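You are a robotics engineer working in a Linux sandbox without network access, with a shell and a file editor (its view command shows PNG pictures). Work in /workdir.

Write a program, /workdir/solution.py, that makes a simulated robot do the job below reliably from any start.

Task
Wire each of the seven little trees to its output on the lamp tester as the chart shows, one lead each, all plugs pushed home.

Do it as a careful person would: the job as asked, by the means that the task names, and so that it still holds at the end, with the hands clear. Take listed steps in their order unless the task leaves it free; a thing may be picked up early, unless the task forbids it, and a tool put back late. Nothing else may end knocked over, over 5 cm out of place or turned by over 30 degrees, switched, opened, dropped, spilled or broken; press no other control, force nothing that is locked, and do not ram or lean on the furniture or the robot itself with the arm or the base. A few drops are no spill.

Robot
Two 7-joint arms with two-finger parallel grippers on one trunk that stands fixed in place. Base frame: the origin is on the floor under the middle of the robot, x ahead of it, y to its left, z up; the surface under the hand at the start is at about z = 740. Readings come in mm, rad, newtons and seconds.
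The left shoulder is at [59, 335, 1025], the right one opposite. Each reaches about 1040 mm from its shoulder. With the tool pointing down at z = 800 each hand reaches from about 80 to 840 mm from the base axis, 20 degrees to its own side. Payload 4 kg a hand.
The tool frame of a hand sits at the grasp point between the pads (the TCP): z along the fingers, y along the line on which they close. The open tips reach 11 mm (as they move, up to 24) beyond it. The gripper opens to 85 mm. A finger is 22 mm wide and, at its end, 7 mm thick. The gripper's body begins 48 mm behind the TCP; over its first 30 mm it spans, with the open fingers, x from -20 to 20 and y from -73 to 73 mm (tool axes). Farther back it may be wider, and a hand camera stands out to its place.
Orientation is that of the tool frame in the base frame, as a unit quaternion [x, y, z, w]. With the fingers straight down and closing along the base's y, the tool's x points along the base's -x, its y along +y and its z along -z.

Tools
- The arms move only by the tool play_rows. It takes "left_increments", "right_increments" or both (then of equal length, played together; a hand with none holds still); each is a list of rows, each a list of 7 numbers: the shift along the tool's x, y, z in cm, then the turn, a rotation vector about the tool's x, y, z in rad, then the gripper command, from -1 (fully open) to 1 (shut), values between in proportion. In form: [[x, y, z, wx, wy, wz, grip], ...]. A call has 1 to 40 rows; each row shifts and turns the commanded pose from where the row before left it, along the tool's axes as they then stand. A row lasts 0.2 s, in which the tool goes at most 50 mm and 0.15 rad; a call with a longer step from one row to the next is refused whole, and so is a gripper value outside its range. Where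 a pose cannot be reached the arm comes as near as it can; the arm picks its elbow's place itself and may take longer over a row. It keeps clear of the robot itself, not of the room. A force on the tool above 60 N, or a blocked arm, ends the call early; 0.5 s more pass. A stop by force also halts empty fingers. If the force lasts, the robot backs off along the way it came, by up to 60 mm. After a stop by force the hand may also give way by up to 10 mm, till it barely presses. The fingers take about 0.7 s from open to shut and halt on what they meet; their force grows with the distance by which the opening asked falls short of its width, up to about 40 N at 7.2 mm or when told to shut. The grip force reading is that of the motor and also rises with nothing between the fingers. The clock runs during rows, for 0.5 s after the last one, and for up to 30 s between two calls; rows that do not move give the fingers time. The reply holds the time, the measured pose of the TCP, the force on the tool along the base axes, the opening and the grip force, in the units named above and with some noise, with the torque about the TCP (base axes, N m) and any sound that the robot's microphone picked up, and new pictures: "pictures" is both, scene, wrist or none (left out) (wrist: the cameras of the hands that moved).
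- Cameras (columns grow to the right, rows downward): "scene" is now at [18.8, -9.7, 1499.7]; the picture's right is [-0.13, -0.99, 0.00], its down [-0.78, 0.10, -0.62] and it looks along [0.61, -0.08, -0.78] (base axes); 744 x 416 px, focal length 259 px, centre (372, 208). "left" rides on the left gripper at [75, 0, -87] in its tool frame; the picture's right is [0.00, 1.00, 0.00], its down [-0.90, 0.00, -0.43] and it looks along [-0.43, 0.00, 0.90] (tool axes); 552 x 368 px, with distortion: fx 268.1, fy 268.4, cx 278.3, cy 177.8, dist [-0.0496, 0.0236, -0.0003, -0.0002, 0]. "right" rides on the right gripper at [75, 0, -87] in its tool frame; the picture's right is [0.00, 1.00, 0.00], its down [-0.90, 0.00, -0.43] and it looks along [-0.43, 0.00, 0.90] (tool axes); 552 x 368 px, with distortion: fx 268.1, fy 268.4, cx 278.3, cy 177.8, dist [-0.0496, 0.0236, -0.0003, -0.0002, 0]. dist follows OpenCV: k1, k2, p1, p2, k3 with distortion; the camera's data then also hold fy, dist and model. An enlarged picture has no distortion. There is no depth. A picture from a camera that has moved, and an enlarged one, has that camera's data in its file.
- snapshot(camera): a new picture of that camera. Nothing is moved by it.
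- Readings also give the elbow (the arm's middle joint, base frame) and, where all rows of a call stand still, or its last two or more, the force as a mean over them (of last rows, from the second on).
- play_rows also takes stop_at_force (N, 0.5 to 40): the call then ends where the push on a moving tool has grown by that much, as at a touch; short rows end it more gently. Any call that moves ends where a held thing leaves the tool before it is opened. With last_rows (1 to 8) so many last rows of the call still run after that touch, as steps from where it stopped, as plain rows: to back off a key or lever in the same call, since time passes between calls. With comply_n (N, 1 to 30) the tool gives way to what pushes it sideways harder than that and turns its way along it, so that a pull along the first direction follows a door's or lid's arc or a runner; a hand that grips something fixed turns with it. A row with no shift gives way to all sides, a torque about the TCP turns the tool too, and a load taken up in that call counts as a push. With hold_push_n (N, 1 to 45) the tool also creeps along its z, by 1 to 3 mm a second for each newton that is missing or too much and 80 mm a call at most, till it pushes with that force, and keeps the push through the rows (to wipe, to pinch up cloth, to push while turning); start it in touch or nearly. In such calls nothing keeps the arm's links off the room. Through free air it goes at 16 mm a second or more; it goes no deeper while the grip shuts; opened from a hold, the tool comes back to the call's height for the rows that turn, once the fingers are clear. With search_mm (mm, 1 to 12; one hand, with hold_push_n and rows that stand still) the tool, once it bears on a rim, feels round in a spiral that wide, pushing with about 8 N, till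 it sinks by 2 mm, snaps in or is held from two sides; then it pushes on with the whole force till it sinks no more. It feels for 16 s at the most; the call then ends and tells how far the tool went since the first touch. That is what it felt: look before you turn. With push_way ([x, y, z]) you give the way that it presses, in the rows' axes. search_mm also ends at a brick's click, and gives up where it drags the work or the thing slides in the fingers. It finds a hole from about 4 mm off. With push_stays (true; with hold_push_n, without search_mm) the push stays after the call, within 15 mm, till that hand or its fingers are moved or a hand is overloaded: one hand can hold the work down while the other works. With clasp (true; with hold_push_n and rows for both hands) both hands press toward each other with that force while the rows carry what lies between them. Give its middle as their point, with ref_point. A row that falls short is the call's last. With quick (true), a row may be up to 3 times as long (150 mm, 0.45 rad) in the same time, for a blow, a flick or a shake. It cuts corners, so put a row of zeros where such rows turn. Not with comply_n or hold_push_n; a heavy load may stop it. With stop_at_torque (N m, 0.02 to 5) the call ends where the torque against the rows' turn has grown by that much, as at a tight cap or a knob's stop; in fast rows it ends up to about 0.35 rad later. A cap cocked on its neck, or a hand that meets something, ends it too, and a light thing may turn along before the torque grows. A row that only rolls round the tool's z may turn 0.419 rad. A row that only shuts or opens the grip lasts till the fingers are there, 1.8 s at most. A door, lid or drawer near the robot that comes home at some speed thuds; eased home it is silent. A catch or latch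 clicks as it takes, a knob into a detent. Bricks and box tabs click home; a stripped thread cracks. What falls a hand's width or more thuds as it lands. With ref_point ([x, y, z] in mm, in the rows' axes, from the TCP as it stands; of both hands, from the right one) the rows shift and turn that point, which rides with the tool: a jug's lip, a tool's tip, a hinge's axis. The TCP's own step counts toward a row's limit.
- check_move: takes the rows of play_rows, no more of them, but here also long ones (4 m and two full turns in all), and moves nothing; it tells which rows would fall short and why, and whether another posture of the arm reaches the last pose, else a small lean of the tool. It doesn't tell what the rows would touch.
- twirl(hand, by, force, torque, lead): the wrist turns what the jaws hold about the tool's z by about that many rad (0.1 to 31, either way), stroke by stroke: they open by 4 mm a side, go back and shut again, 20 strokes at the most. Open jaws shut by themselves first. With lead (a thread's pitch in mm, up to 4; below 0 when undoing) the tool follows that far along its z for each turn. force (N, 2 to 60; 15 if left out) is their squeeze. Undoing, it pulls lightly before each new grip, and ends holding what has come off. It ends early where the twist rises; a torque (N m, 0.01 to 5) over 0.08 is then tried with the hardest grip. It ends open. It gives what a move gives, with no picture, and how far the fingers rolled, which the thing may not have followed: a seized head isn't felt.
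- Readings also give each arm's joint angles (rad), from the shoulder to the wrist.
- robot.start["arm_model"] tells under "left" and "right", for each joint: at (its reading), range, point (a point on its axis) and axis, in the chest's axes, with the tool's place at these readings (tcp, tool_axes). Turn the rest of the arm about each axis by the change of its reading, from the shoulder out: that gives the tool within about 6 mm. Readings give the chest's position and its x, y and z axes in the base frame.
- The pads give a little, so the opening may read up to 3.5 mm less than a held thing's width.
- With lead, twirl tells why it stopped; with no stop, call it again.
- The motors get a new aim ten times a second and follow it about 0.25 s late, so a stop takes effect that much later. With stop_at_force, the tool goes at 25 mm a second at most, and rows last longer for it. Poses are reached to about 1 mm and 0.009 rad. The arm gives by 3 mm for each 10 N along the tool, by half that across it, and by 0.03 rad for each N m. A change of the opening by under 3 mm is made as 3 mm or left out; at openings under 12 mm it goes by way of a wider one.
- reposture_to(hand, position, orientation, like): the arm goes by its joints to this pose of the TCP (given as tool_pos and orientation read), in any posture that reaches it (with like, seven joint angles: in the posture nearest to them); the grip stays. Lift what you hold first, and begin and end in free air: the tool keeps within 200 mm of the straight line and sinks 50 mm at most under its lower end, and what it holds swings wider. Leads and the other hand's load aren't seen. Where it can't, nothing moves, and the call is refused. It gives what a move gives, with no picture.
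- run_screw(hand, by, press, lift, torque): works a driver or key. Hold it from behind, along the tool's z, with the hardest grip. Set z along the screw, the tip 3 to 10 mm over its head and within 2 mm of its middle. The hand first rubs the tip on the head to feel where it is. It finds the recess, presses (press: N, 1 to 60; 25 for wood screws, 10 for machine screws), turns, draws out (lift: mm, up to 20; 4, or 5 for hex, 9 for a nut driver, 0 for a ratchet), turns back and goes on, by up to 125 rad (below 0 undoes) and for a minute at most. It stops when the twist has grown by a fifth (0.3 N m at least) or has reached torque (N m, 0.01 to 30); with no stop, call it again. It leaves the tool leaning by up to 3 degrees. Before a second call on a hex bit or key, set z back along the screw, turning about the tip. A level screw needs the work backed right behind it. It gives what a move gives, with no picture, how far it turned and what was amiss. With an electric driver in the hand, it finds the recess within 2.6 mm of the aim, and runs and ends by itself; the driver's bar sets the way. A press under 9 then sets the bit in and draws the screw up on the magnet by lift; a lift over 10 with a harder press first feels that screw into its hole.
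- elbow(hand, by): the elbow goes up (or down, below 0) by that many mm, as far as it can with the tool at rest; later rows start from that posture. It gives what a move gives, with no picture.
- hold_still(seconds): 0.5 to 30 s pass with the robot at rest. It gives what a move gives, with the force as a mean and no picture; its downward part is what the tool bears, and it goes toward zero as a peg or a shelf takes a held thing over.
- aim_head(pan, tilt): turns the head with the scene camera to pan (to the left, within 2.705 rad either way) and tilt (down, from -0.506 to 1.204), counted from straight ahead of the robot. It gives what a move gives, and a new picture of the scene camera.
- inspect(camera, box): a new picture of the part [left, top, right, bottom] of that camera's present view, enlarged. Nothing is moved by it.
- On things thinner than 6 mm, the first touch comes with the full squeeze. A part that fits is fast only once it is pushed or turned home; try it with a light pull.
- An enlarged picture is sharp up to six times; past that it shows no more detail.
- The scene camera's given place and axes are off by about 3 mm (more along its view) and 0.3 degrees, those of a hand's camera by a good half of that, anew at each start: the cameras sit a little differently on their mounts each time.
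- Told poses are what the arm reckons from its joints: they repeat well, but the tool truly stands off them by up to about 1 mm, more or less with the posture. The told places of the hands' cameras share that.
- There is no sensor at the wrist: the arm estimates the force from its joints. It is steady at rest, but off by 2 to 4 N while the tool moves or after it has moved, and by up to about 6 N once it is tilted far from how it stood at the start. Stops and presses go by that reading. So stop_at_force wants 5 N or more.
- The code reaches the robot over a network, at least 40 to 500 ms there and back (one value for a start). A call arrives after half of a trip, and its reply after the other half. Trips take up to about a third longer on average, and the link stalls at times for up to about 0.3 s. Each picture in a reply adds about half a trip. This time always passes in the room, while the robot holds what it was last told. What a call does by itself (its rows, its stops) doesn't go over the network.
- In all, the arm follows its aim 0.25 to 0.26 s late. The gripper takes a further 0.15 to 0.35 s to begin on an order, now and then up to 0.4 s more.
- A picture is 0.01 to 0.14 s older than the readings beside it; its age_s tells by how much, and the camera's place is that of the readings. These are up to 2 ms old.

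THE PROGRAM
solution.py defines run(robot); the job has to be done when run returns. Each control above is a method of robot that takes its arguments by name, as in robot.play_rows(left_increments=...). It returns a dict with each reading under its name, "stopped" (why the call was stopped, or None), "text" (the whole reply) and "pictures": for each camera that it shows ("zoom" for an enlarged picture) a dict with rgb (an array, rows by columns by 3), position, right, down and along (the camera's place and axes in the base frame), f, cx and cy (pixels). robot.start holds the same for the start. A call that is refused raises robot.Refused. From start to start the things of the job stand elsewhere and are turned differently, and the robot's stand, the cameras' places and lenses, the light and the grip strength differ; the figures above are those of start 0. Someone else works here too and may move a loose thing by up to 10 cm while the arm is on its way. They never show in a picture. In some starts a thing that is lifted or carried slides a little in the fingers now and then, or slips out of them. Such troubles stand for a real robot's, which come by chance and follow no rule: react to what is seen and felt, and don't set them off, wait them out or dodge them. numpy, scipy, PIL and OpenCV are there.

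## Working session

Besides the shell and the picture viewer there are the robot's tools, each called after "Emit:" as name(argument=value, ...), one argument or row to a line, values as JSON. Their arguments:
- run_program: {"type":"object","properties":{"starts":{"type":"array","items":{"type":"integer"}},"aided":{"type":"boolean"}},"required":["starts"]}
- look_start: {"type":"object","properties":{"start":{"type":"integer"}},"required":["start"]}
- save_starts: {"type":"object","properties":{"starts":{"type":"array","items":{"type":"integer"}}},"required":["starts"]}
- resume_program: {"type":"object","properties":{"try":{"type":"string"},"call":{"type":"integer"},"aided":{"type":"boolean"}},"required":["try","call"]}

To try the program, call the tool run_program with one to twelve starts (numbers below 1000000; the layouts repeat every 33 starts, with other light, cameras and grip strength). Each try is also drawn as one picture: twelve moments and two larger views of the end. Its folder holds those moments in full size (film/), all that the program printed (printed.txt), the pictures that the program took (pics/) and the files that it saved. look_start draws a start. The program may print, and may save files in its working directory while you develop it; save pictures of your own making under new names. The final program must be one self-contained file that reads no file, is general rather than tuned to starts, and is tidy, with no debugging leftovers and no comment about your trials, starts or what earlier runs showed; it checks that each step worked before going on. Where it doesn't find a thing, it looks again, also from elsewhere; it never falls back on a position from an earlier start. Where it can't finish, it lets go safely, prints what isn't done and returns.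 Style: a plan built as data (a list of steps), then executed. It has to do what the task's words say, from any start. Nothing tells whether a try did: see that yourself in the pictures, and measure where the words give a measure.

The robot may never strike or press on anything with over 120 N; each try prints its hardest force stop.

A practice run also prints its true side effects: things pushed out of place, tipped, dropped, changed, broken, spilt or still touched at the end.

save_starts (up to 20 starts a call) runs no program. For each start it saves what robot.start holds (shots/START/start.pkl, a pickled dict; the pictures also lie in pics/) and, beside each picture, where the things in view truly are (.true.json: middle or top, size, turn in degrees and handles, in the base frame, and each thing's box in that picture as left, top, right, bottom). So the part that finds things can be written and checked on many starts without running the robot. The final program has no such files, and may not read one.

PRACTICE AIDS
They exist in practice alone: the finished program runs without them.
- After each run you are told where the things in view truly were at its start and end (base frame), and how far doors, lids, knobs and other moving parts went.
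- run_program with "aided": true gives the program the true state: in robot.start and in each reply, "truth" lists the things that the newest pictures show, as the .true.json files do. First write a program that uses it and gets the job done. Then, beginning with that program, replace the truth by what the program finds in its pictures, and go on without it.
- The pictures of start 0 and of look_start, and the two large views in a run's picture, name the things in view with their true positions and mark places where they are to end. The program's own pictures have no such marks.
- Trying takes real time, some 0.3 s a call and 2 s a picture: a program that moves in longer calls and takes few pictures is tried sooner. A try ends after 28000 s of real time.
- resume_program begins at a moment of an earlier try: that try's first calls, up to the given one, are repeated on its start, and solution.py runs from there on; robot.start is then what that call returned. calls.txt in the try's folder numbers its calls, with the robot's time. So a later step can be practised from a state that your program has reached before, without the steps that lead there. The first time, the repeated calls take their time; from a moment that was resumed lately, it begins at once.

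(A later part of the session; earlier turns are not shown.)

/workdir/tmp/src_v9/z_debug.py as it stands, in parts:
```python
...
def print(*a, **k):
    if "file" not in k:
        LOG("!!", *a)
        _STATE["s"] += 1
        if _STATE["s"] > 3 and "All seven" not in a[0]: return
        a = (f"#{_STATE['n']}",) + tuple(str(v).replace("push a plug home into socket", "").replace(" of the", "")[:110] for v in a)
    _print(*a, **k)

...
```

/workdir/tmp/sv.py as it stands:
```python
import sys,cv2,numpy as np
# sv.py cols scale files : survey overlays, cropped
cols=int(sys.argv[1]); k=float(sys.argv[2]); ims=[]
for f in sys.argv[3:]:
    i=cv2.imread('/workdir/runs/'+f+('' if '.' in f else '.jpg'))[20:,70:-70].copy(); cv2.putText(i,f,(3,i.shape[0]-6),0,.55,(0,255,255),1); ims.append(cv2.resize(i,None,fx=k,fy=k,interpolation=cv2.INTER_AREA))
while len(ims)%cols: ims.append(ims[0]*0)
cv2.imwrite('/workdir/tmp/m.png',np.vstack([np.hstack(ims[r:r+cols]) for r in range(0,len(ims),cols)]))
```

Emit:
run_program(
  starts=[32,33,34,35,36,37,38,39,40,41,42,43],
)

```text
start 32: the program ran to its end; ended at 935 s after 385 calls; force stops 0; side effects: none; picture: runs/043_start32/film.png
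truly, at the start (base frame, mm): test lead middle [482.0, 146.0, 743.0]; lead plug middle [494.0, 390.0, 747.0], turned 177.0 degrees; lead plug middle [472.0, -98.0, 747.0], turned -2.0 degrees; test lead middle [487.0, -177.0, 742.0]; lead plug middle [492.0, 67.0, 747.0], turned 179.0 degrees; lead plug middle [485.0, -421.0, 747.0], turned 0.0 degrees; test lead middle [512.0, 27.0, 743.0]; lead plug middle [512.0, 271.0, 747.0], turned -8.0 degrees; lead plug middle [527.0, -216.0, 747.0], turned -177.0 degrees; test lead middle [581.0, -87.0, 743.0]; lead plug middle [559.0, 156.0, 747.0], turned 4.0 degrees; lead plug middle [603.0, -330.0, 747.0], turned -176.0 degrees; test lead middle [585.0, 87.0, 743.0]; lead plug middle [573.0, 331.0, 747.0], turned -177.0 degrees; lead plug middle [607.0, -155.0, 747.0], turned 5.0 degrees; test lead middle [567.0, -161.0, 743.0]
truly, at the end (base frame, mm): test lead middle [571.0, -161.0, 751.0]; lead plug middle [687.0, -283.0, 770.0], turned 89.0 degrees; lead plug middle [687.0, -40.0, 770.0], turned 91.0 degrees; test lead middle [561.0, -275.0, 752.0]; lead plug middle [687.0, -345.0, 770.0], turned 91.0 degrees; lead plug middle [687.0, -192.0, 770.0], turned 92.0 degrees; test lead middle [592.0, 78.0, 752.0]; lead plug middle [687.0, -78.0, 770.0], turned -89.0 degrees; lead plug middle [687.0, 248.0, 770.0], turned 94.0 degrees; test lead middle [581.0, -11.0, 750.0]; lead plug middle [687.0, -154.0, 770.0], turned -89.0 degrees; lead plug middle [687.0, 124.0, 770.0], turned -90.0 degrees; test lead middle [584.0, 154.0, 753.0]; lead plug middle [687.0, -2.0, 770.0], turned 90.0 degrees; lead plug middle [687.0, 310.0, 770.0], turned 91.0 degrees; test lead middle [562.0, 114.0, 754.0]
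All seven trees are wired.

start 33: the program ran to its end; ended at 973 s after 355 calls; force stops 0; side effects: none; picture: runs/043_start33/film.png
truly, at the start (base frame, mm): test lead middle [465.0, 17.0, 743.0]; lead plug middle [457.0, 260.0, 747.0], turned -179.0 degrees; lead plug middle [475.0, -227.0, 747.0], turned 3.0 degrees; test lead middle [510.0, -167.0, 742.0]; lead plug middle [493.0, 77.0, 747.0], turned -176.0 degrees; lead plug middle [528.0, -410.0, 747.0], turned 5.0 degrees; test lead middle [525.0, -10.0, 743.0]; lead plug middle [512.0, 233.0, 747.0], turned 3.0 degrees; lead plug middle [535.0, -254.0, 747.0], turned -177.0 degrees; test lead middle [584.0, -106.0, 743.0]; lead plug middle [574.0, 138.0, 747.0], turned 2.0 degrees; lead plug middle [588.0, -350.0, 747.0], turned -179.0 degrees; test lead middle [566.0, 6.0, 742.0]; lead plug middle [561.0, 249.0, 747.0], turned -178.0 degrees; lead plug middle [552.0, -238.0, 747.0], turned -9.0 degrees; test lead middle [625.0, -162.0, 743.0]
truly, at the end (base frame, mm): test lead middle [561.0, -269.0, 752.0]; lead plug middle [687.0, -341.0, 770.0], turned 89.0 degrees; lead plug middle [687.0, -192.0, 770.0], turned -93.0 degrees; test lead middle [570.0, -167.0, 753.0]; lead plug middle [687.0, -279.0, 770.0], turned 90.0 degrees; lead plug middle [687.0, -40.0, 770.0], turned 90.0 degrees; test lead middle [584.0, -31.0, 750.0]; lead plug middle [687.0, -154.0, 770.0], turned -89.0 degrees; lead plug middle [687.0, 124.0, 770.0], turned -91.0 degrees; test lead middle [579.0, -256.0, 753.0]; lead plug middle [687.0, -403.0, 770.0], turned 28.0 degrees; lead plug middle [687.0, -116.0, 770.0], turned -92.0 degrees; test lead middle [590.0, 78.0, 752.0];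 lead plug middle [687.0, -78.0, 770.0], turned -89.0 degrees; lead plug middle [687.0, 248.0, 770.0], turned -109.0 degrees; test lead middle [563.0, 116.0, 751.0]
All seven trees are wired.

start 34: the program ran to its end; ended at 960 s after 347 calls; force stops 0; side effects: none; picture: runs/043_start34/film.png
truly, at the start (base frame, mm): test lead middle [414.0, 51.0, 743.0]; lead plug middle [414.0, 295.0, 747.0], turned 180.0 degrees; lead plug middle [415.0, -193.0, 747.0], turned 1.0 degrees; test lead middle [470.0, -10.0, 742.0]; lead plug middle [450.0, 233.0, 747.0], turned -176.0 degrees; lead plug middle [492.0, -253.0, 747.0], turned 5.0 degrees; test lead middle [469.0, 124.0, 743.0]; lead plug middle [446.0, 367.0, 747.0], turned 6.0 degrees; lead plug middle [491.0, -119.0, 747.0], turned -175.0 degrees; test lead middle [514.0, -75.0, 743.0]; lead plug middle [523.0, 169.0, 747.0], turned -2.0 degrees; lead plug middle [504.0, -319.0, 747.0], turned 177.0 degrees; test lead middle [542.0, 108.0, 742.0]; lead plug middle [544.0, 352.0, 747.0], turned 179.0 degrees; lead plug middle [542.0, -136.0, 747.0], turned 0.0 degrees; test lead middle [568.0, -91.0, 743.0]
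truly, at the end (base frame, mm): test lead middle [512.0, -214.0, 751.0]; lead plug middle [637.0, -292.0, 770.0], turned 87.0 degrees; lead plug middle [637.0, -142.0, 770.0], turned 92.0 degrees; test lead middle [522.0, -114.0, 752.0]; lead plug middle [637.0, -230.0, 770.0], turned -90.0 degrees; lead plug middle [637.0, 10.0, 770.0], turned -90.0 degrees; test lead middle [513.0, 154.0, 751.0]; lead plug middle [637.0, 86.0, 770.0], turned -88.0 degrees; lead plug middle [637.0, 236.0, 770.0], turned 95.0 degrees; test lead middle [529.0, 35.0, 749.0]; lead plug middle [637.0, -104.0, 770.0], turned -89.0 degrees; test lead middle [541.0, 131.0, 751.0]; lead plug middle [637.0, -28.0, 770.0], turned -81.0 degrees; test lead middle [530.0, -209.0, 751.0]; lead plug middle [637.0, -354.0, 770.0], turned 87.0 degrees; lead plug middle [637.0, -66.0, 770.0], turned -95.0 degrees
All seven trees are wired.

start 35: the program ran to its end; ended at 951 s after 361 calls; force stops 0; side effects: none; picture: runs/043_start35/film.png
truly, at the start (base frame, mm): test lead middle [434.0, 160.0, 743.0]; lead plug middle [472.0, 400.0, 747.0], turned 168.0 degrees; lead plug middle [381.0, -77.0, 747.0], turned -10.0 degrees; test lead middle [406.0, -155.0, 743.0]; lead plug middle [402.0, 89.0, 747.0], turned -171.0 degrees; lead plug middle [410.0, -399.0, 747.0], turned 1.0 degrees; test lead middle [471.0, -66.0, 744.0]; lead plug middle [538.0, 166.0, 747.0], turned -9.0 degrees; lead plug middle [429.0, -302.0, 747.0], turned -178.0 degrees; test lead middle [467.0, -149.0, 744.0]; lead plug middle [461.0, 94.0, 747.0], turned -1.0 degrees; lead plug middle [487.0, -392.0, 747.0], turned -175.0 degrees; test lead middle [516.0, 93.0, 744.0]; lead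 plug middle [515.0, 337.0, 747.0], turned 178.0 degrees; lead plug middle [509.0, -151.0, 747.0], turned -4.0 degrees; test lead middle [463.0, -41.0, 743.0]
truly, at the end (base frame, mm): test lead middle [489.0, 79.0, 750.0]; lead plug middle [587.0, -80.0, 770.0], turned 89.0 degrees; lead plug middle [587.0, 242.0, 770.0], turned 92.0 degrees; test lead middle [462.0, -265.0, 751.0]; lead plug middle [587.0, -347.0, 770.0], turned -83.0 degrees; lead plug middle [587.0, -194.0, 770.0], turned -91.0 degrees; test lead middle [463.0, 96.0, 752.0]; lead plug middle [587.0, 34.0, 770.0], turned 90.0 degrees; lead plug middle [587.0, 180.0, 770.0], turned 91.0 degrees; test lead middle [481.0, -266.0, 753.0]; lead plug middle [587.0, -409.0, 770.0], turned -92.0 degrees; lead plug middle [587.0, -118.0, 770.0], turned 89.0 degrees; test lead middle [477.0, -26.0, 750.0]; lead plug middle [587.0, -156.0, 770.0], turned 89.0 degrees; lead plug middle [587.0, 118.0, 770.0], turned 91.0 degrees; test lead middle [472.0, -171.0, 753.0]
All seven trees are wired.

start 36: the program ran to its end; ended at 1087 s after 396 calls; force stops 0; side effects: none; picture: runs/043_start36/film.png
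truly, at the start (base frame, mm): test lead middle [423.0, 131.0, 743.0]; lead plug middle [415.0, 375.0, 747.0], turned -178.0 degrees; lead plug middle [434.0, -112.0, 747.0], turned 3.0 degrees; test lead middle [468.0, -165.0, 743.0]; lead plug middle [465.0, 78.0, 747.0], turned 176.0 degrees; lead plug middle [487.0, -408.0, 747.0], turned 2.0 degrees; test lead middle [440.0, 57.0, 743.0]; lead plug middle [458.0, 300.0, 747.0], turned -4.0 degrees; lead plug middle [418.0, -186.0, 747.0], turned 175.0 degrees; test lead middle [483.0, -84.0, 744.0]; lead plug middle [546.0, 152.0, 747.0], turned 166.0 degrees; lead plug middle [438.0, -322.0, 747.0], turned -1.0 degrees; test lead middle [510.0, 41.0, 742.0]; lead plug middle [531.0, 284.0, 747.0], turned 174.0 degrees; lead plug middle [488.0, -203.0, 747.0], turned -5.0 degrees; test lead middle [569.0, -59.0, 743.0]
truly, at the end (base frame, mm): test lead middle [521.0, -109.0, 751.0]; lead plug middle [637.0, -230.0, 770.0], turned 37.0 degrees; lead plug middle [637.0, 10.0, 770.0], turned -91.0 degrees; test lead middle [546.0, -212.0, 759.0]; lead plug middle [637.0, -354.0, 770.0], turned 90.0 degrees; lead plug middle [637.0, -66.0, 770.0], turned 92.0 degrees; test lead middle [529.0, 19.0, 749.0]; lead plug middle [637.0, -104.0, 770.0], turned -89.0 degrees; lead plug middle [637.0, 167.0, 770.0], turned 92.0 degrees; test lead middle [512.0, -220.0, 751.0]; lead plug middle [637.0, -292.0, 770.0], turned 88.0 degrees; lead plug middle [637.0, -142.0, 770.0], turned -100.0 degrees; test lead middle [537.0, 128.0, 752.0]; lead plug middle [637.0, -28.0, 770.0], turned 85.0 degrees; lead plug middle [637.0, 291.0, 770.0], turned 93.0 degrees; test lead middle [510.0, 161.0, 753.0]
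push a plug home into socket 3 of the short trough: the fingers did not close on the plug alone
All seven trees are wired.

start 37: the program ran to its end; ended at 1060 s after 396 calls; force stops 0; side effects: none; picture: runs/043_start37/film.png
truly, at the start (base frame, mm): test lead middle [323.0, -1.0, 743.0]; lead plug middle [324.0, 242.0, 747.0], turned -180.0 degrees; lead plug middle [300.0, -242.0, 747.0], turned -15.0 degrees; test lead middle [342.0, -148.0, 742.0]; lead plug middle [355.0, 95.0, 747.0], turned 176.0 degrees; lead plug middle [330.0, -392.0, 747.0], turned -2.0 degrees; test lead middle [381.0, 78.0, 743.0]; lead plug middle [373.0, 322.0, 747.0], turned 2.0 degrees; lead plug middle [386.0, -166.0, 747.0], turned -179.0 degrees; test lead middle [415.0, -145.0, 743.0]; lead plug middle [422.0, 99.0, 747.0], turned -1.0 degrees; lead plug middle [406.0, -388.0, 747.0], turned 178.0 degrees; test lead middle [440.0, 98.0, 742.0]; lead plug middle [439.0, 342.0, 747.0], turned -180.0 degrees; lead plug middle [444.0, -146.0, 747.0], turned 1.0 degrees; test lead middle [460.0, -66.0, 743.0]
truly, at the end (base frame, mm): test lead middle [412.0, 169.0, 751.0]; lead plug middle [537.0, 90.0, 770.0], turned 90.0 degrees; lead plug middle [536.0, 247.0, 770.0], turned 93.0 degrees; test lead middle [412.0, -226.0, 751.0]; lead plug middle [537.0, -302.0, 770.0], turned 87.0 degrees; lead plug middle [537.0, -138.0, 770.0], turned 99.0 degrees; test lead middle [431.0, 36.0, 749.0]; lead plug middle [537.0, -100.0, 770.0], turned -89.0 degrees; lead plug middle [537.0, 185.0, 770.0], turned -92.0 degrees; test lead middle [423.0, -110.0, 750.0]; lead plug middle [537.0, -240.0, 770.0], turned 89.0 degrees; lead plug middle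 [537.0, 14.0, 770.0], turned 90.0 degrees; test lead middle [443.0, 134.0, 751.0]; lead plug middle [536.0, -24.0, 770.0], turned 89.0 degrees; lead plug middle [537.0, 309.0, 770.0], turned 91.0 degrees; test lead middle [433.0, -211.0, 752.0]
push a plug home into socket 6 of the tester: the plug has not snapped home
All seven trees are wired.

start 38: the program ran to its end; ended at 1027 s after 370 calls; force stops 0; side effects: none; picture: runs/043_start38/film.png
truly, at the start (base frame, mm): test lead middle [480.0, 162.0, 744.0]; lead plug middle [475.0, 404.0, 747.0], turned -179.0 degrees; lead plug middle [550.0, -60.0, 747.0], turned 42.0 degrees; test lead middle [498.0, -125.0, 743.0]; lead plug middle [491.0, 119.0, 747.0], turned -180.0 degrees; lead plug middle [506.0, -368.0, 747.0], turned 1.0 degrees; test lead middle [489.0, -14.0, 743.0]; lead plug middle [507.0, 229.0, 747.0], turned -2.0 degrees; lead plug middle [468.0, -256.0, 747.0], turned 175.0 degrees; test lead middle [563.0, -42.0, 743.0]; lead plug middle [555.0, 202.0, 747.0], turned 2.0 degrees; lead plug middle [569.0, -285.0, 747.0], turned -179.0 degrees; test lead middle [590.0, 135.0, 742.0]; lead plug middle [585.0, 379.0, 747.0], turned -179.0 degrees; lead plug middle [597.0, -109.0, 747.0], turned 2.0 degrees; test lead middle [618.0, -157.0, 743.0]
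truly, at the end (base frame, mm): test lead middle [562.0, 149.0, 754.0]; lead plug middle [687.0, 85.0, 770.0], turned 90.0 degrees; lead plug middle [687.0, 237.0, 770.0], turned 90.0 degrees; test lead middle [579.0, -210.0, 755.0]; lead plug middle [687.0, -359.0, 770.0], turned 90.0 degrees; lead plug middle [687.0, -66.0, 770.0], turned 90.0 degrees; test lead middle [587.0, 200.0, 751.0]; lead plug middle [687.0, 48.0, 770.0], turned -89.0 degrees; lead plug middle [687.0, 361.0, 770.0], turned 111.0 degrees; test lead middle [571.0, -119.0, 751.0]; lead plug middle [687.0, -235.0, 770.0], turned 88.0 degrees; lead plug middle [687.0, 9.0, 770.0], turned 91.0 degrees; test lead middle [561.0, -220.0, 753.0]; lead plug middle [687.0, -297.0, 770.0], turned 89.0 degrees; lead plug middle [687.0, -142.0, 770.0], turned 90.0 degrees; test lead middle [594.0, 16.0, 750.0]
All seven trees are wired.

start 39: the program ran to its end; ended at 949 s after 381 calls; force stops 0; side effects: none; picture: runs/043_start39/film.png
truly, at the start (base frame, mm): test lead middle [367.0, 56.0, 743.0]; lead plug middle [355.0, 300.0, 747.0], turned -178.0 degrees; lead plug middle [380.0, -187.0, 747.0], turned 3.0 degrees; test lead middle [404.0, -32.0, 742.0]; lead plug middle [391.0, 212.0, 747.0], turned -177.0 degrees; lead plug middle [418.0, -276.0, 747.0], turned 4.0 degrees; test lead middle [427.0, 112.0, 743.0]; lead plug middle [413.0, 355.0, 747.0], turned 4.0 degrees; lead plug middle [438.0, -132.0, 747.0], turned -178.0 degrees; test lead middle [478.0, -44.0, 743.0]; lead plug middle [473.0, 199.0, 747.0], turned -1.0 degrees; lead plug middle [484.0, -286.0, 747.0], turned -174.0 degrees; test lead middle [488.0, 61.0, 743.0]; lead plug middle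 [483.0, 305.0, 747.0], turned 1.0 degrees; lead plug middle [490.0, -183.0, 747.0], turned -176.0 degrees; test lead middle [502.0, -110.0, 743.0]
truly, at the end (base frame, mm): test lead middle [462.0, -219.0, 751.0]; lead plug middle [587.0, -294.0, 770.0], turned -75.0 degrees; lead plug middle [587.0, -144.0, 770.0], turned -91.0 degrees; test lead middle [470.0, -116.0, 751.0]; lead plug middle [587.0, -232.0, 770.0], turned 87.0 degrees; lead plug middle [587.0, 8.0, 770.0], turned 90.0 degrees; test lead middle [464.0, 158.0, 751.0]; lead plug middle [587.0, 84.0, 770.0], turned -89.0 degrees; lead plug middle [587.0, 243.0, 770.0], turned -93.0 degrees; test lead middle [498.0, 13.0, 749.0]; lead plug middle [587.0, -106.0, 770.0], turned -88.0 degrees; lead plug middle [587.0, 181.0, 770.0], turned 95.0 degrees; test lead middle [495.0, 130.0, 751.0]; lead plug middle [587.0, -30.0, 770.0], turned 88.0 degrees; lead plug middle [587.0, 305.0, 770.0], turned 93.0 degrees; test lead middle [480.0, -210.0, 751.0]
All seven trees are wired.

start 40: the program ran to its end; ended at 1003 s after 378 calls; force stops 0; side effects: none; picture: runs/043_start40/film.png
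truly, at the start (base frame, mm): test lead middle [499.0, 170.0, 743.0]; lead plug middle [556.0, 405.0, 747.0], turned -18.0 degrees; lead plug middle [428.0, -60.0, 747.0], turned 176.0 degrees; test lead middle [439.0, -104.0, 742.0]; lead plug middle [450.0, 140.0, 747.0], turned 175.0 degrees; lead plug middle [432.0, -348.0, 747.0], turned -2.0 degrees; test lead middle [508.0, 27.0, 743.0]; lead plug middle [508.0, 268.0, 747.0], turned 2.0 degrees; lead plug middle [483.0, -215.0, 747.0], turned 178.0 degrees; test lead middle [543.0, -79.0, 743.0]; lead plug middle [582.0, 160.0, 747.0], turned -3.0 degrees; lead plug middle [452.0, -301.0, 747.0], turned 146.0 degrees; test lead middle [532.0, -5.0, 762.0]; lead plug middle [458.0, 210.0, 747.0], turned -172.0 degrees; lead plug middle [694.0, -85.0, 817.0], turned 110.0 degrees; test lead middle [546.0, -188.0, 743.0]
truly, at the end (base frame, mm): test lead middle [511.0, 115.0, 752.0]; lead plug middle [633.0, 35.0, 770.0], turned 90.0 degrees; lead plug middle [637.0, 189.0, 770.0], turned 92.0 degrees; test lead middle [511.0, -272.0, 752.0]; lead plug middle [637.0, -341.0, 770.0], turned 86.0 degrees; lead plug middle [637.0, -193.0, 770.0], turned 93.0 degrees; test lead middle [535.0, 154.0, 752.0]; lead plug middle [634.0, -3.0, 770.0], turned 89.0 degrees; lead plug middle [637.0, 313.0, 770.0], turned 92.0 degrees; test lead middle [529.0, -255.0, 752.0]; lead plug middle [637.0, -403.0, 770.0], turned -83.0 degrees; lead plug middle [636.0, -117.0, 770.0], turned -91.0 degrees; test lead middle [531.0, -29.0, 751.0]; lead plug middle [636.0, -155.0, 770.0], turned 91.0 degrees; test lead middle [521.0, -164.0, 751.0]; lead plug middle [637.0, -279.0, 770.0], turned -90.0 degrees
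All seven trees are wired.

start 41: the program ran to its end; ended at 882 s after 366 calls; force stops 0; side effects: none; picture: runs/043_start41/film.png
truly, at the start (base frame, mm): test lead middle [475.0, 119.0, 743.0]; lead plug middle [490.0, 363.0, 747.0], turned 176.0 degrees; lead plug middle [461.0, -124.0, 747.0], turned -3.0 degrees; test lead middle [488.0, -86.0, 742.0]; lead plug middle [502.0, 158.0, 747.0], turned 176.0 degrees; lead plug middle [475.0, -330.0, 747.0], turned -3.0 degrees; test lead middle [532.0, 106.0, 743.0]; lead plug middle [531.0, 350.0, 747.0], turned 0.0 degrees; lead plug middle [530.0, -138.0, 747.0], turned 179.0 degrees; test lead middle [567.0, -100.0, 743.0]; lead plug middle [565.0, 144.0, 747.0], turned 1.0 degrees; lead plug middle [566.0, -344.0, 747.0], turned 180.0 degrees; test lead middle [610.0, 118.0, 742.0]; lead plug middle [620.0, 362.0, 747.0], turned 177.0 degrees; lead plug middle [601.0, -126.0, 747.0], turned -2.0 degrees; test lead middle [675.0, -216.0, 742.0]
truly, at the end (base frame, mm): test lead middle [565.0, 181.0, 753.0]; lead plug middle [687.0, 86.0, 770.0], turned 89.0 degrees; lead plug middle [687.0, 231.0, 770.0], turned 90.0 degrees; test lead middle [561.0, -220.0, 752.0]; lead plug middle [687.0, -281.0, 770.0], turned 85.0 degrees; lead plug middle [687.0, -142.0, 770.0], turned -92.0 degrees; test lead middle [591.0, 123.0, 752.0]; lead plug middle [687.0, -28.0, 770.0], turned -89.0 degrees; lead plug middle [687.0, 293.0, 770.0], turned -92.0 degrees; test lead middle [578.0, 22.0, 751.0]; lead plug middle [687.0, -104.0, 770.0], turned -89.0 degrees; lead plug middle [687.0, 169.0, 770.0], turned -92.0 degrees; test lead middle [576.0, -199.0, 752.0]; lead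 plug middle [687.0, -343.0, 770.0], turned 88.0 degrees; lead plug middle [687.0, -66.0, 770.0], turned 92.0 degrees; test lead middle [573.0, -101.0, 751.0]
push a plug home into socket 6 of the tester: the lead is caught
All seven trees are wired.

start 42: the program ran to its end; ended at 1000 s after 375 calls; force stops 0; side effects: none; picture: runs/043_start42/film.png
truly, at the start (base frame, mm): test lead middle [432.0, 42.0, 743.0]; lead plug middle [440.0, 286.0, 747.0], turned 178.0 degrees; lead plug middle [427.0, -202.0, 747.0], turned -1.0 degrees; test lead middle [436.0, -148.0, 743.0]; lead plug middle [443.0, 96.0, 747.0], turned -179.0 degrees; lead plug middle [430.0, -392.0, 747.0], turned -1.0 degrees; test lead middle [551.0, -30.0, 743.0]; lead plug middle [559.0, 214.0, 747.0], turned -2.0 degrees; lead plug middle [541.0, -274.0, 747.0], turned 177.0 degrees; test lead middle [508.0, -113.0, 743.0]; lead plug middle [510.0, 131.0, 747.0], turned 0.0 degrees; lead plug middle [504.0, -357.0, 747.0], turned 179.0 degrees; test lead middle [535.0, 83.0, 742.0]; lead plug middle [540.0, 327.0, 747.0], turned 178.0 degrees; lead plug middle [532.0, -161.0, 747.0], turned 0.0 degrees; test lead middle [585.0, -179.0, 743.0]
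truly, at the end (base frame, mm): test lead middle [537.0, 88.0, 750.0]; lead plug middle [637.0, -71.0, 770.0], turned 83.0 degrees; lead plug middle [637.0, 248.0, 770.0], turned 94.0 degrees; test lead middle [512.0, -269.0, 752.0]; lead plug middle [637.0, -343.0, 770.0], turned 89.0 degrees; lead plug middle [637.0, -185.0, 770.0], turned -92.0 degrees; test lead middle [522.0, -156.0, 750.0]; lead plug middle [637.0, -281.0, 770.0], turned 68.0 degrees; lead plug middle [637.0, -33.0, 770.0], turned -91.0 degrees; test lead middle [529.0, -3.0, 749.0]; lead plug middle [637.0, -147.0, 770.0], turned -89.0 degrees; lead plug middle [637.0, 124.0, 770.0], turned -92.0 degrees; test lead middle [535.0, 152.0, 751.0]; lead plug middle [637.0, 5.0, 770.0], turned 78.0 degrees; lead plug middle [637.0, 310.0, 770.0], turned 91.0 degrees; test lead middle [531.0, -258.0, 751.0]
All seven trees are wired.

start 43: the program ran to its end; ended at 1164 s after 414 calls; force stops 0; side effects: none; picture: runs/043_start43/film.png
truly, at the start (base frame, mm): test lead middle [459.0, 101.0, 743.0]; lead plug middle [446.0, 344.0, 747.0], turned 3.0 degrees; lead plug middle [466.0, -143.0, 747.0], turned -177.0 degrees; test lead middle [526.0, -163.0, 743.0]; lead plug middle [493.0, 79.0, 747.0], turned 14.0 degrees; lead plug middle [547.0, -406.0, 747.0], turned -176.0 degrees; test lead middle [514.0, 101.0, 743.0]; lead plug middle [507.0, 345.0, 747.0], turned 3.0 degrees; lead plug middle [486.0, -139.0, 747.0], turned 162.0 degrees; test lead middle [606.0, -23.0, 743.0]; lead plug middle [575.0, 218.0, 747.0], turned -180.0 degrees; lead plug middle [647.0, -262.0, 747.0], turned 8.0 degrees; test lead middle [592.0, 112.0, 743.0]; lead plug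 middle [591.0, 355.0, 747.0], turned 2.0 degrees; lead plug middle [562.0, -129.0, 747.0], turned 169.0 degrees; test lead middle [623.0, -98.0, 743.0]
truly, at the end (base frame, mm): test lead middle [562.0, 162.0, 751.0]; lead plug middle [687.0, 85.0, 770.0], turned -90.0 degrees; lead plug middle [687.0, 237.0, 770.0], turned -91.0 degrees; test lead middle [561.0, -214.0, 752.0]; lead plug middle [687.0, -287.0, 770.0], turned 89.0 degrees; lead plug middle [687.0, -143.0, 770.0], turned 90.0 degrees; test lead middle [570.0, -100.0, 751.0]; lead plug middle [687.0, -226.0, 770.0], turned -88.0 degrees; lead plug middle [687.0, 9.0, 770.0], turned -91.0 degrees; test lead middle [580.0, 29.0, 749.0]; lead plug middle [687.0, -105.0, 770.0], turned -88.0 degrees; lead plug middle [687.0, 175.0, 770.0], turned -91.0 degrees; test lead middle [585.0, 203.0, 752.0]; lead plug middle [687.0, 47.0, 770.0], turned 89.0 degrees; lead plug middle [687.0, 361.0, 770.0], turned 91.0 degrees; test lead middle [578.0, -210.0, 752.0]
All seven trees are wired.
```

```bash
cd /workdir/tmp; cat replay.py | head -50; for s in 32 33 34 35 36 37 38 39 40 41 42 43; do (timeout 550 python replay.py 043_start$s > /tmp/rp$s.txt 2>&1 &) ; done; sleep 200; tail -n2 /tmp/rp40.txt; ls ../runs/043_start40/*.jpg | wc -l
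```

```text
# replay.py run : rebuild svNNN.pkl/.jpg from the pictures of a run of the final build
from off import *
exec(open('/workdir/src/z_debug.py').read().split('def _draw')[1].split('_survey, _pictures')[0].join(['def _draw','']))
core.LOG=lambda *a:None
for run in sys.argv[1:]:
    d='/workdir/runs/'+run; Z=sorted(glob.glob(d+'/pics/*_zoom.png')); num=lambda f:int(os.path.basename(f)[:3])
    class R(_R if False else object):
        start=pickle.load(open('/workdir/shots/0/start.pkl','rb'))
        class Refused(Exception): pass
        k=0
        def aim_head(s,**k): return {'pictures':{'scene':pic(d+'/pics/004_scene.png')}}
        def inspect(s,**k): s.k+=1; return {'pictures':{'zoom':pic(Z[s.k-1])}}
    r=R(); b=Bench(r)
    for h in b.hands: h.park=lambda:None
    b.find_things(); tp=b.table_pictures
    def keep(): b.cams=tp(); return b.cams
    b.table_pictures=keep
    while r.k<len(Z):
        for box in b.boxes: box.filled=set(range(box.count)); box.steady=True
        s=b.survey(); n=num(Z[r.k-1])-1
        for box in b.boxes: box.snapped=set(box.filled); box.steady=True
        im=_draw(s.view,s.plugs); cv2.imwrite(d+'/sv%03d.jpg'%n,im[:,:,::-1])
        pickle.dump(dict(cams=b.cams,boxes=[dict(vars(x)) for x in b.boxes],middle=b.middle,head=b.head,wired=[[(b.boxes.index(q.box),q.index) for q in w] for w in b.connections],hands=[(0,0.)]*2,err=vars(b.head_error)),open(d+'/sv%03d.pkl'%n,'wb'))
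        print(n,sum(len(x.filled) for x in b.boxes),len(s.plugs),end=' | ')
    print()
8 0 13 | 19 0 13 | 28 0 13 | 38 0 13 | 49 0 13 | 82 1 14 | 122 2 14 | 150 3 14 | 174 4 14 | 202 5 14 | 225 6 14 | 252 7 14 | 274 8 14 | 301 9 14 | 323 10 14 | 350 11 14 | 372 12 14 | 406 13 14 | 428 14 14 | 
19
```

```bash
cd /workdir/tmp; python sv.py 2 0.62 $(for d in ../runs/043_*; do ls $d/sv*.jpg | tail -1; done | sed 's#../runs/##; s#.jpg##'); python - <<'X'
import pickle,glob,numpy as np
for f in sorted(glob.glob('/workdir/runs/043_start40/sv*.pkl')):
    d=pickle.load(open(f,'rb')); print(f[-9:-4],[(b['place'][:2].round(1).tolist(),round(float(np.degrees(b['yaw'])),1)) for b in d['boxes']])
X
```

```text
sv008 [([644.5, -81.7], 0.5), ([641.8, 213.7], 0.5), ([629.1, -343.8], -4.0)]
sv019 [([645.5, -81.7], 0.5), ([641.8, 213.7], 0.5), ([629.1, -343.8], -4.0)]
sv028 [([645.5, -81.7], 0.5), ([642.8, 213.7], 0.5), ([629.1, -343.8], -4.0)]
sv038 [([645.5, -81.7], 0.5), ([642.8, 213.7], 0.5), ([648.1, -346.6], 0.5)]
sv049 [([645.5, -81.7], 0.5), ([642.8, 213.7], 0.5), ([648.1, -346.6], 0.5)]
sv082 [([645.5, -81.7], 0.5), ([642.8, 213.7], 0.5), ([648.1, -346.6], 0.5)]
sv122 [([645.5, -81.7], 0.5), ([642.8, 216.7], 0.5), ([648.1, -346.6], 0.5)]
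sv150 [([645.5, -81.7], 0.5), ([642.8, 216.7], 0.5), ([648.1, -346.6], 0.5)]
sv174 [([645.5, -81.7], 0.5), ([642.8, 216.7], 0.5), ([648.1, -346.6], 0.5)]
sv202 [([645.5, -81.7], 0.5), ([642.8, 216.7], 0.5), ([648.1, -346.6], 0.5)]
sv225 [([645.5, -81.7], 0.5), ([642.8, 215.7], 0.5), ([648.1, -346.6], 0.5)]
sv252 [([645.5, -81.7], 0.5), ([642.8, 215.7], 0.5), ([648.1, -346.6], 0.5)]
sv274 [([645.5, -81.7], 0.5), ([642.8, 215.7], 0.5), ([648.1, -346.6], 0.5)]
sv301 [([645.5, -81.7], 0.5), ([642.8, 215.7], 0.5), ([648.1, -346.6], 0.5)]
sv323 [([645.5, -81.7], 0.5), ([642.8, 215.7], 0.5), ([648.1, -346.6], 0.5)]
sv350 [([645.5, -81.7], 0.5), ([642.8, 215.7], 0.5), ([648.1, -346.6], 0.5)]
sv372 [([645.5, -81.7], 0.5), ([642.8, 215.7], 0.5), ([648.1, -346.6], 0.5)]
sv406 [([643.5, -82.7], 1.1), ([642.8, 215.7], 0.5), ([648.1, -346.6], 0.5)]
sv428 [([643.5, -82.7], 1.4), ([642.8, 215.7], 0.5), ([648.1, -345.6], 0.3)]ls: cannot access '../runs/043_start36/sv*.jpg': No such file or directory
```

View /workdir/tmp/m.png

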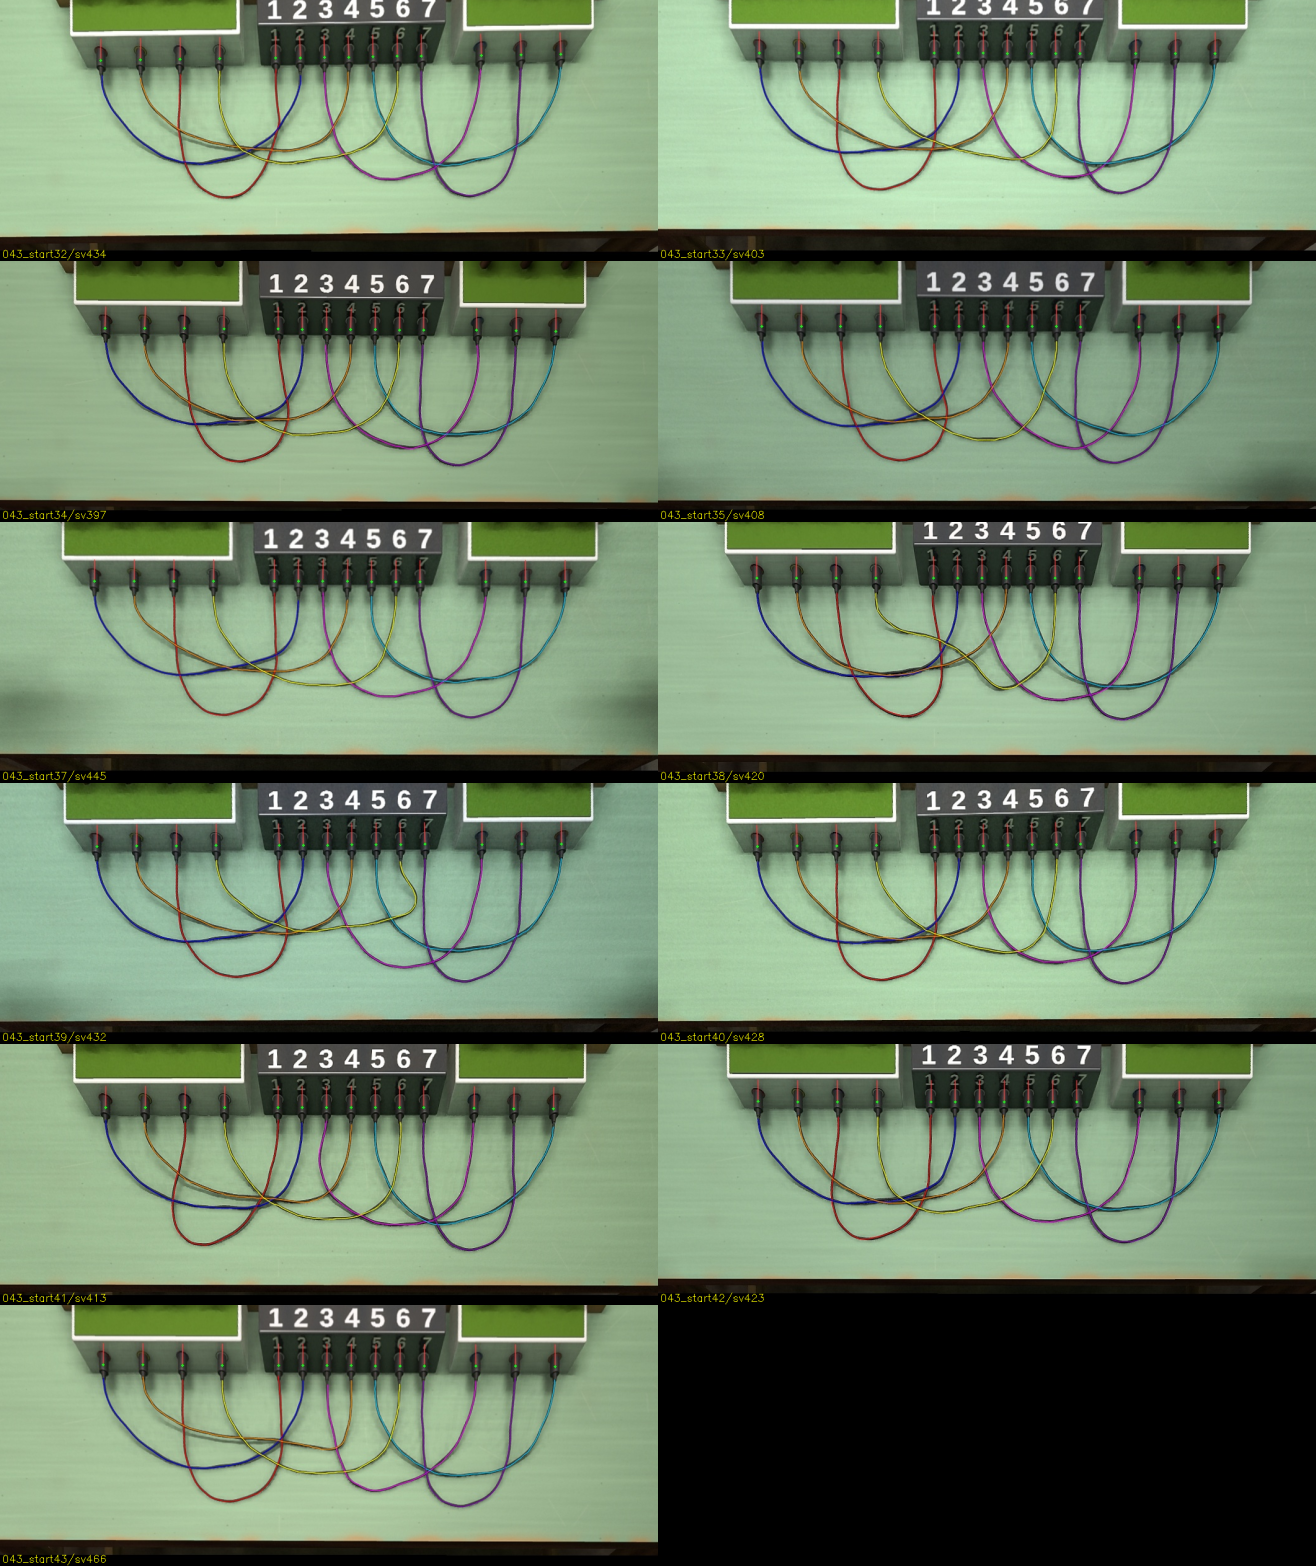

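```bash
cd /workdir; tail -n3 /tmp/rp36.txt | cut -c1-200; ls runs/043_start36/pics | grep png | head -12 | tr '\n' ' '; python - <<'X'
import cv2,numpy as np,glob
z=sorted(glob.glob('runs/043_start36/pics/*_zoom.png'))[-2:]
ims=[cv2.imread(f) for f in z]; h=min(i.shape[0] for i in ims)
m=np.hstack([i[:h] for i in ims]); cv2.imwrite('tmp/m2.png',cv2.resize(m,None,fx=1300/m.shape[1],fy=1300/m.shape[1],interpolation=cv2.INTER_AREA))
X
cat /tmp/rp37.txt /tmp/rp41.txt /tmp/rp43.txt | cut -c1-400; cd tmp; python sv.py 2 0.62 $(ls ../runs/043_start37/*.jpg | sed -n 4,9p | sed 's#../runs/##; s#.jpg##') $(ls ../runs/043_start41/*.jpg | sed -n 4,7p | sed 's#../runs/##; s#.jpg##')
```

```text
    np.set_printoptions(precision=2,suppress=True,linewidth=170)
    ^^
NameError: name 'np' is not defined
000_left.png 000_right.png 000_scene.png 004_scene.png 005_zoom.png 006_zoom.png 007_zoom.png 008_zoom.png 009_zoom.png 017_zoom.png 018_zoom.png 027_zoom.png 8 0 15 | 17 0 14 | 27 0 15 | 36 0 16 | 46 0 14 | 55 0 14 | 106 1 14 | 128 1 14 | 151 2 14 | 180 3 14 | 203 4 14 | 230 5 14 | 253 6 14 | 279 7 14 | 301 8 14 | 327 9 14 | 349 10 14 | 376 11 14 | 398 12 14 | 423 13 14 | 445 14 14 | 
8 0 14 | 19 0 14 | 28 0 14 | 37 0 14 | 46 0 14 | 60 0 14 | 91 1 14 | 116 2 14 | 144 3 14 | 168 4 14 | 195 5 14 | 217 6 14 | 244 7 14 | 267 8 14 | 294 9 14 | 316 10 14 | 344 11 14 | 366 12 14 | 392 13 14 | 413 14 14 | 
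8 0 14 | 19 0 14 | 29 0 14 | 40 0 14 | 50 0 14 | 59 0 14 | 90 1 14 | 115 2 14 | 144 3 13 | 157 3 14 | 180 4 14 | 207 5 14 | 230 6 14 | 257 7 14 | 279 8 14 | 305 9 14 | 317 9 13 | 330 9 14 | 354 10 14 | 380 11 14 | 401 12 14 | 419 12 14 | 445 13 14 | 466 14 14 | 
```

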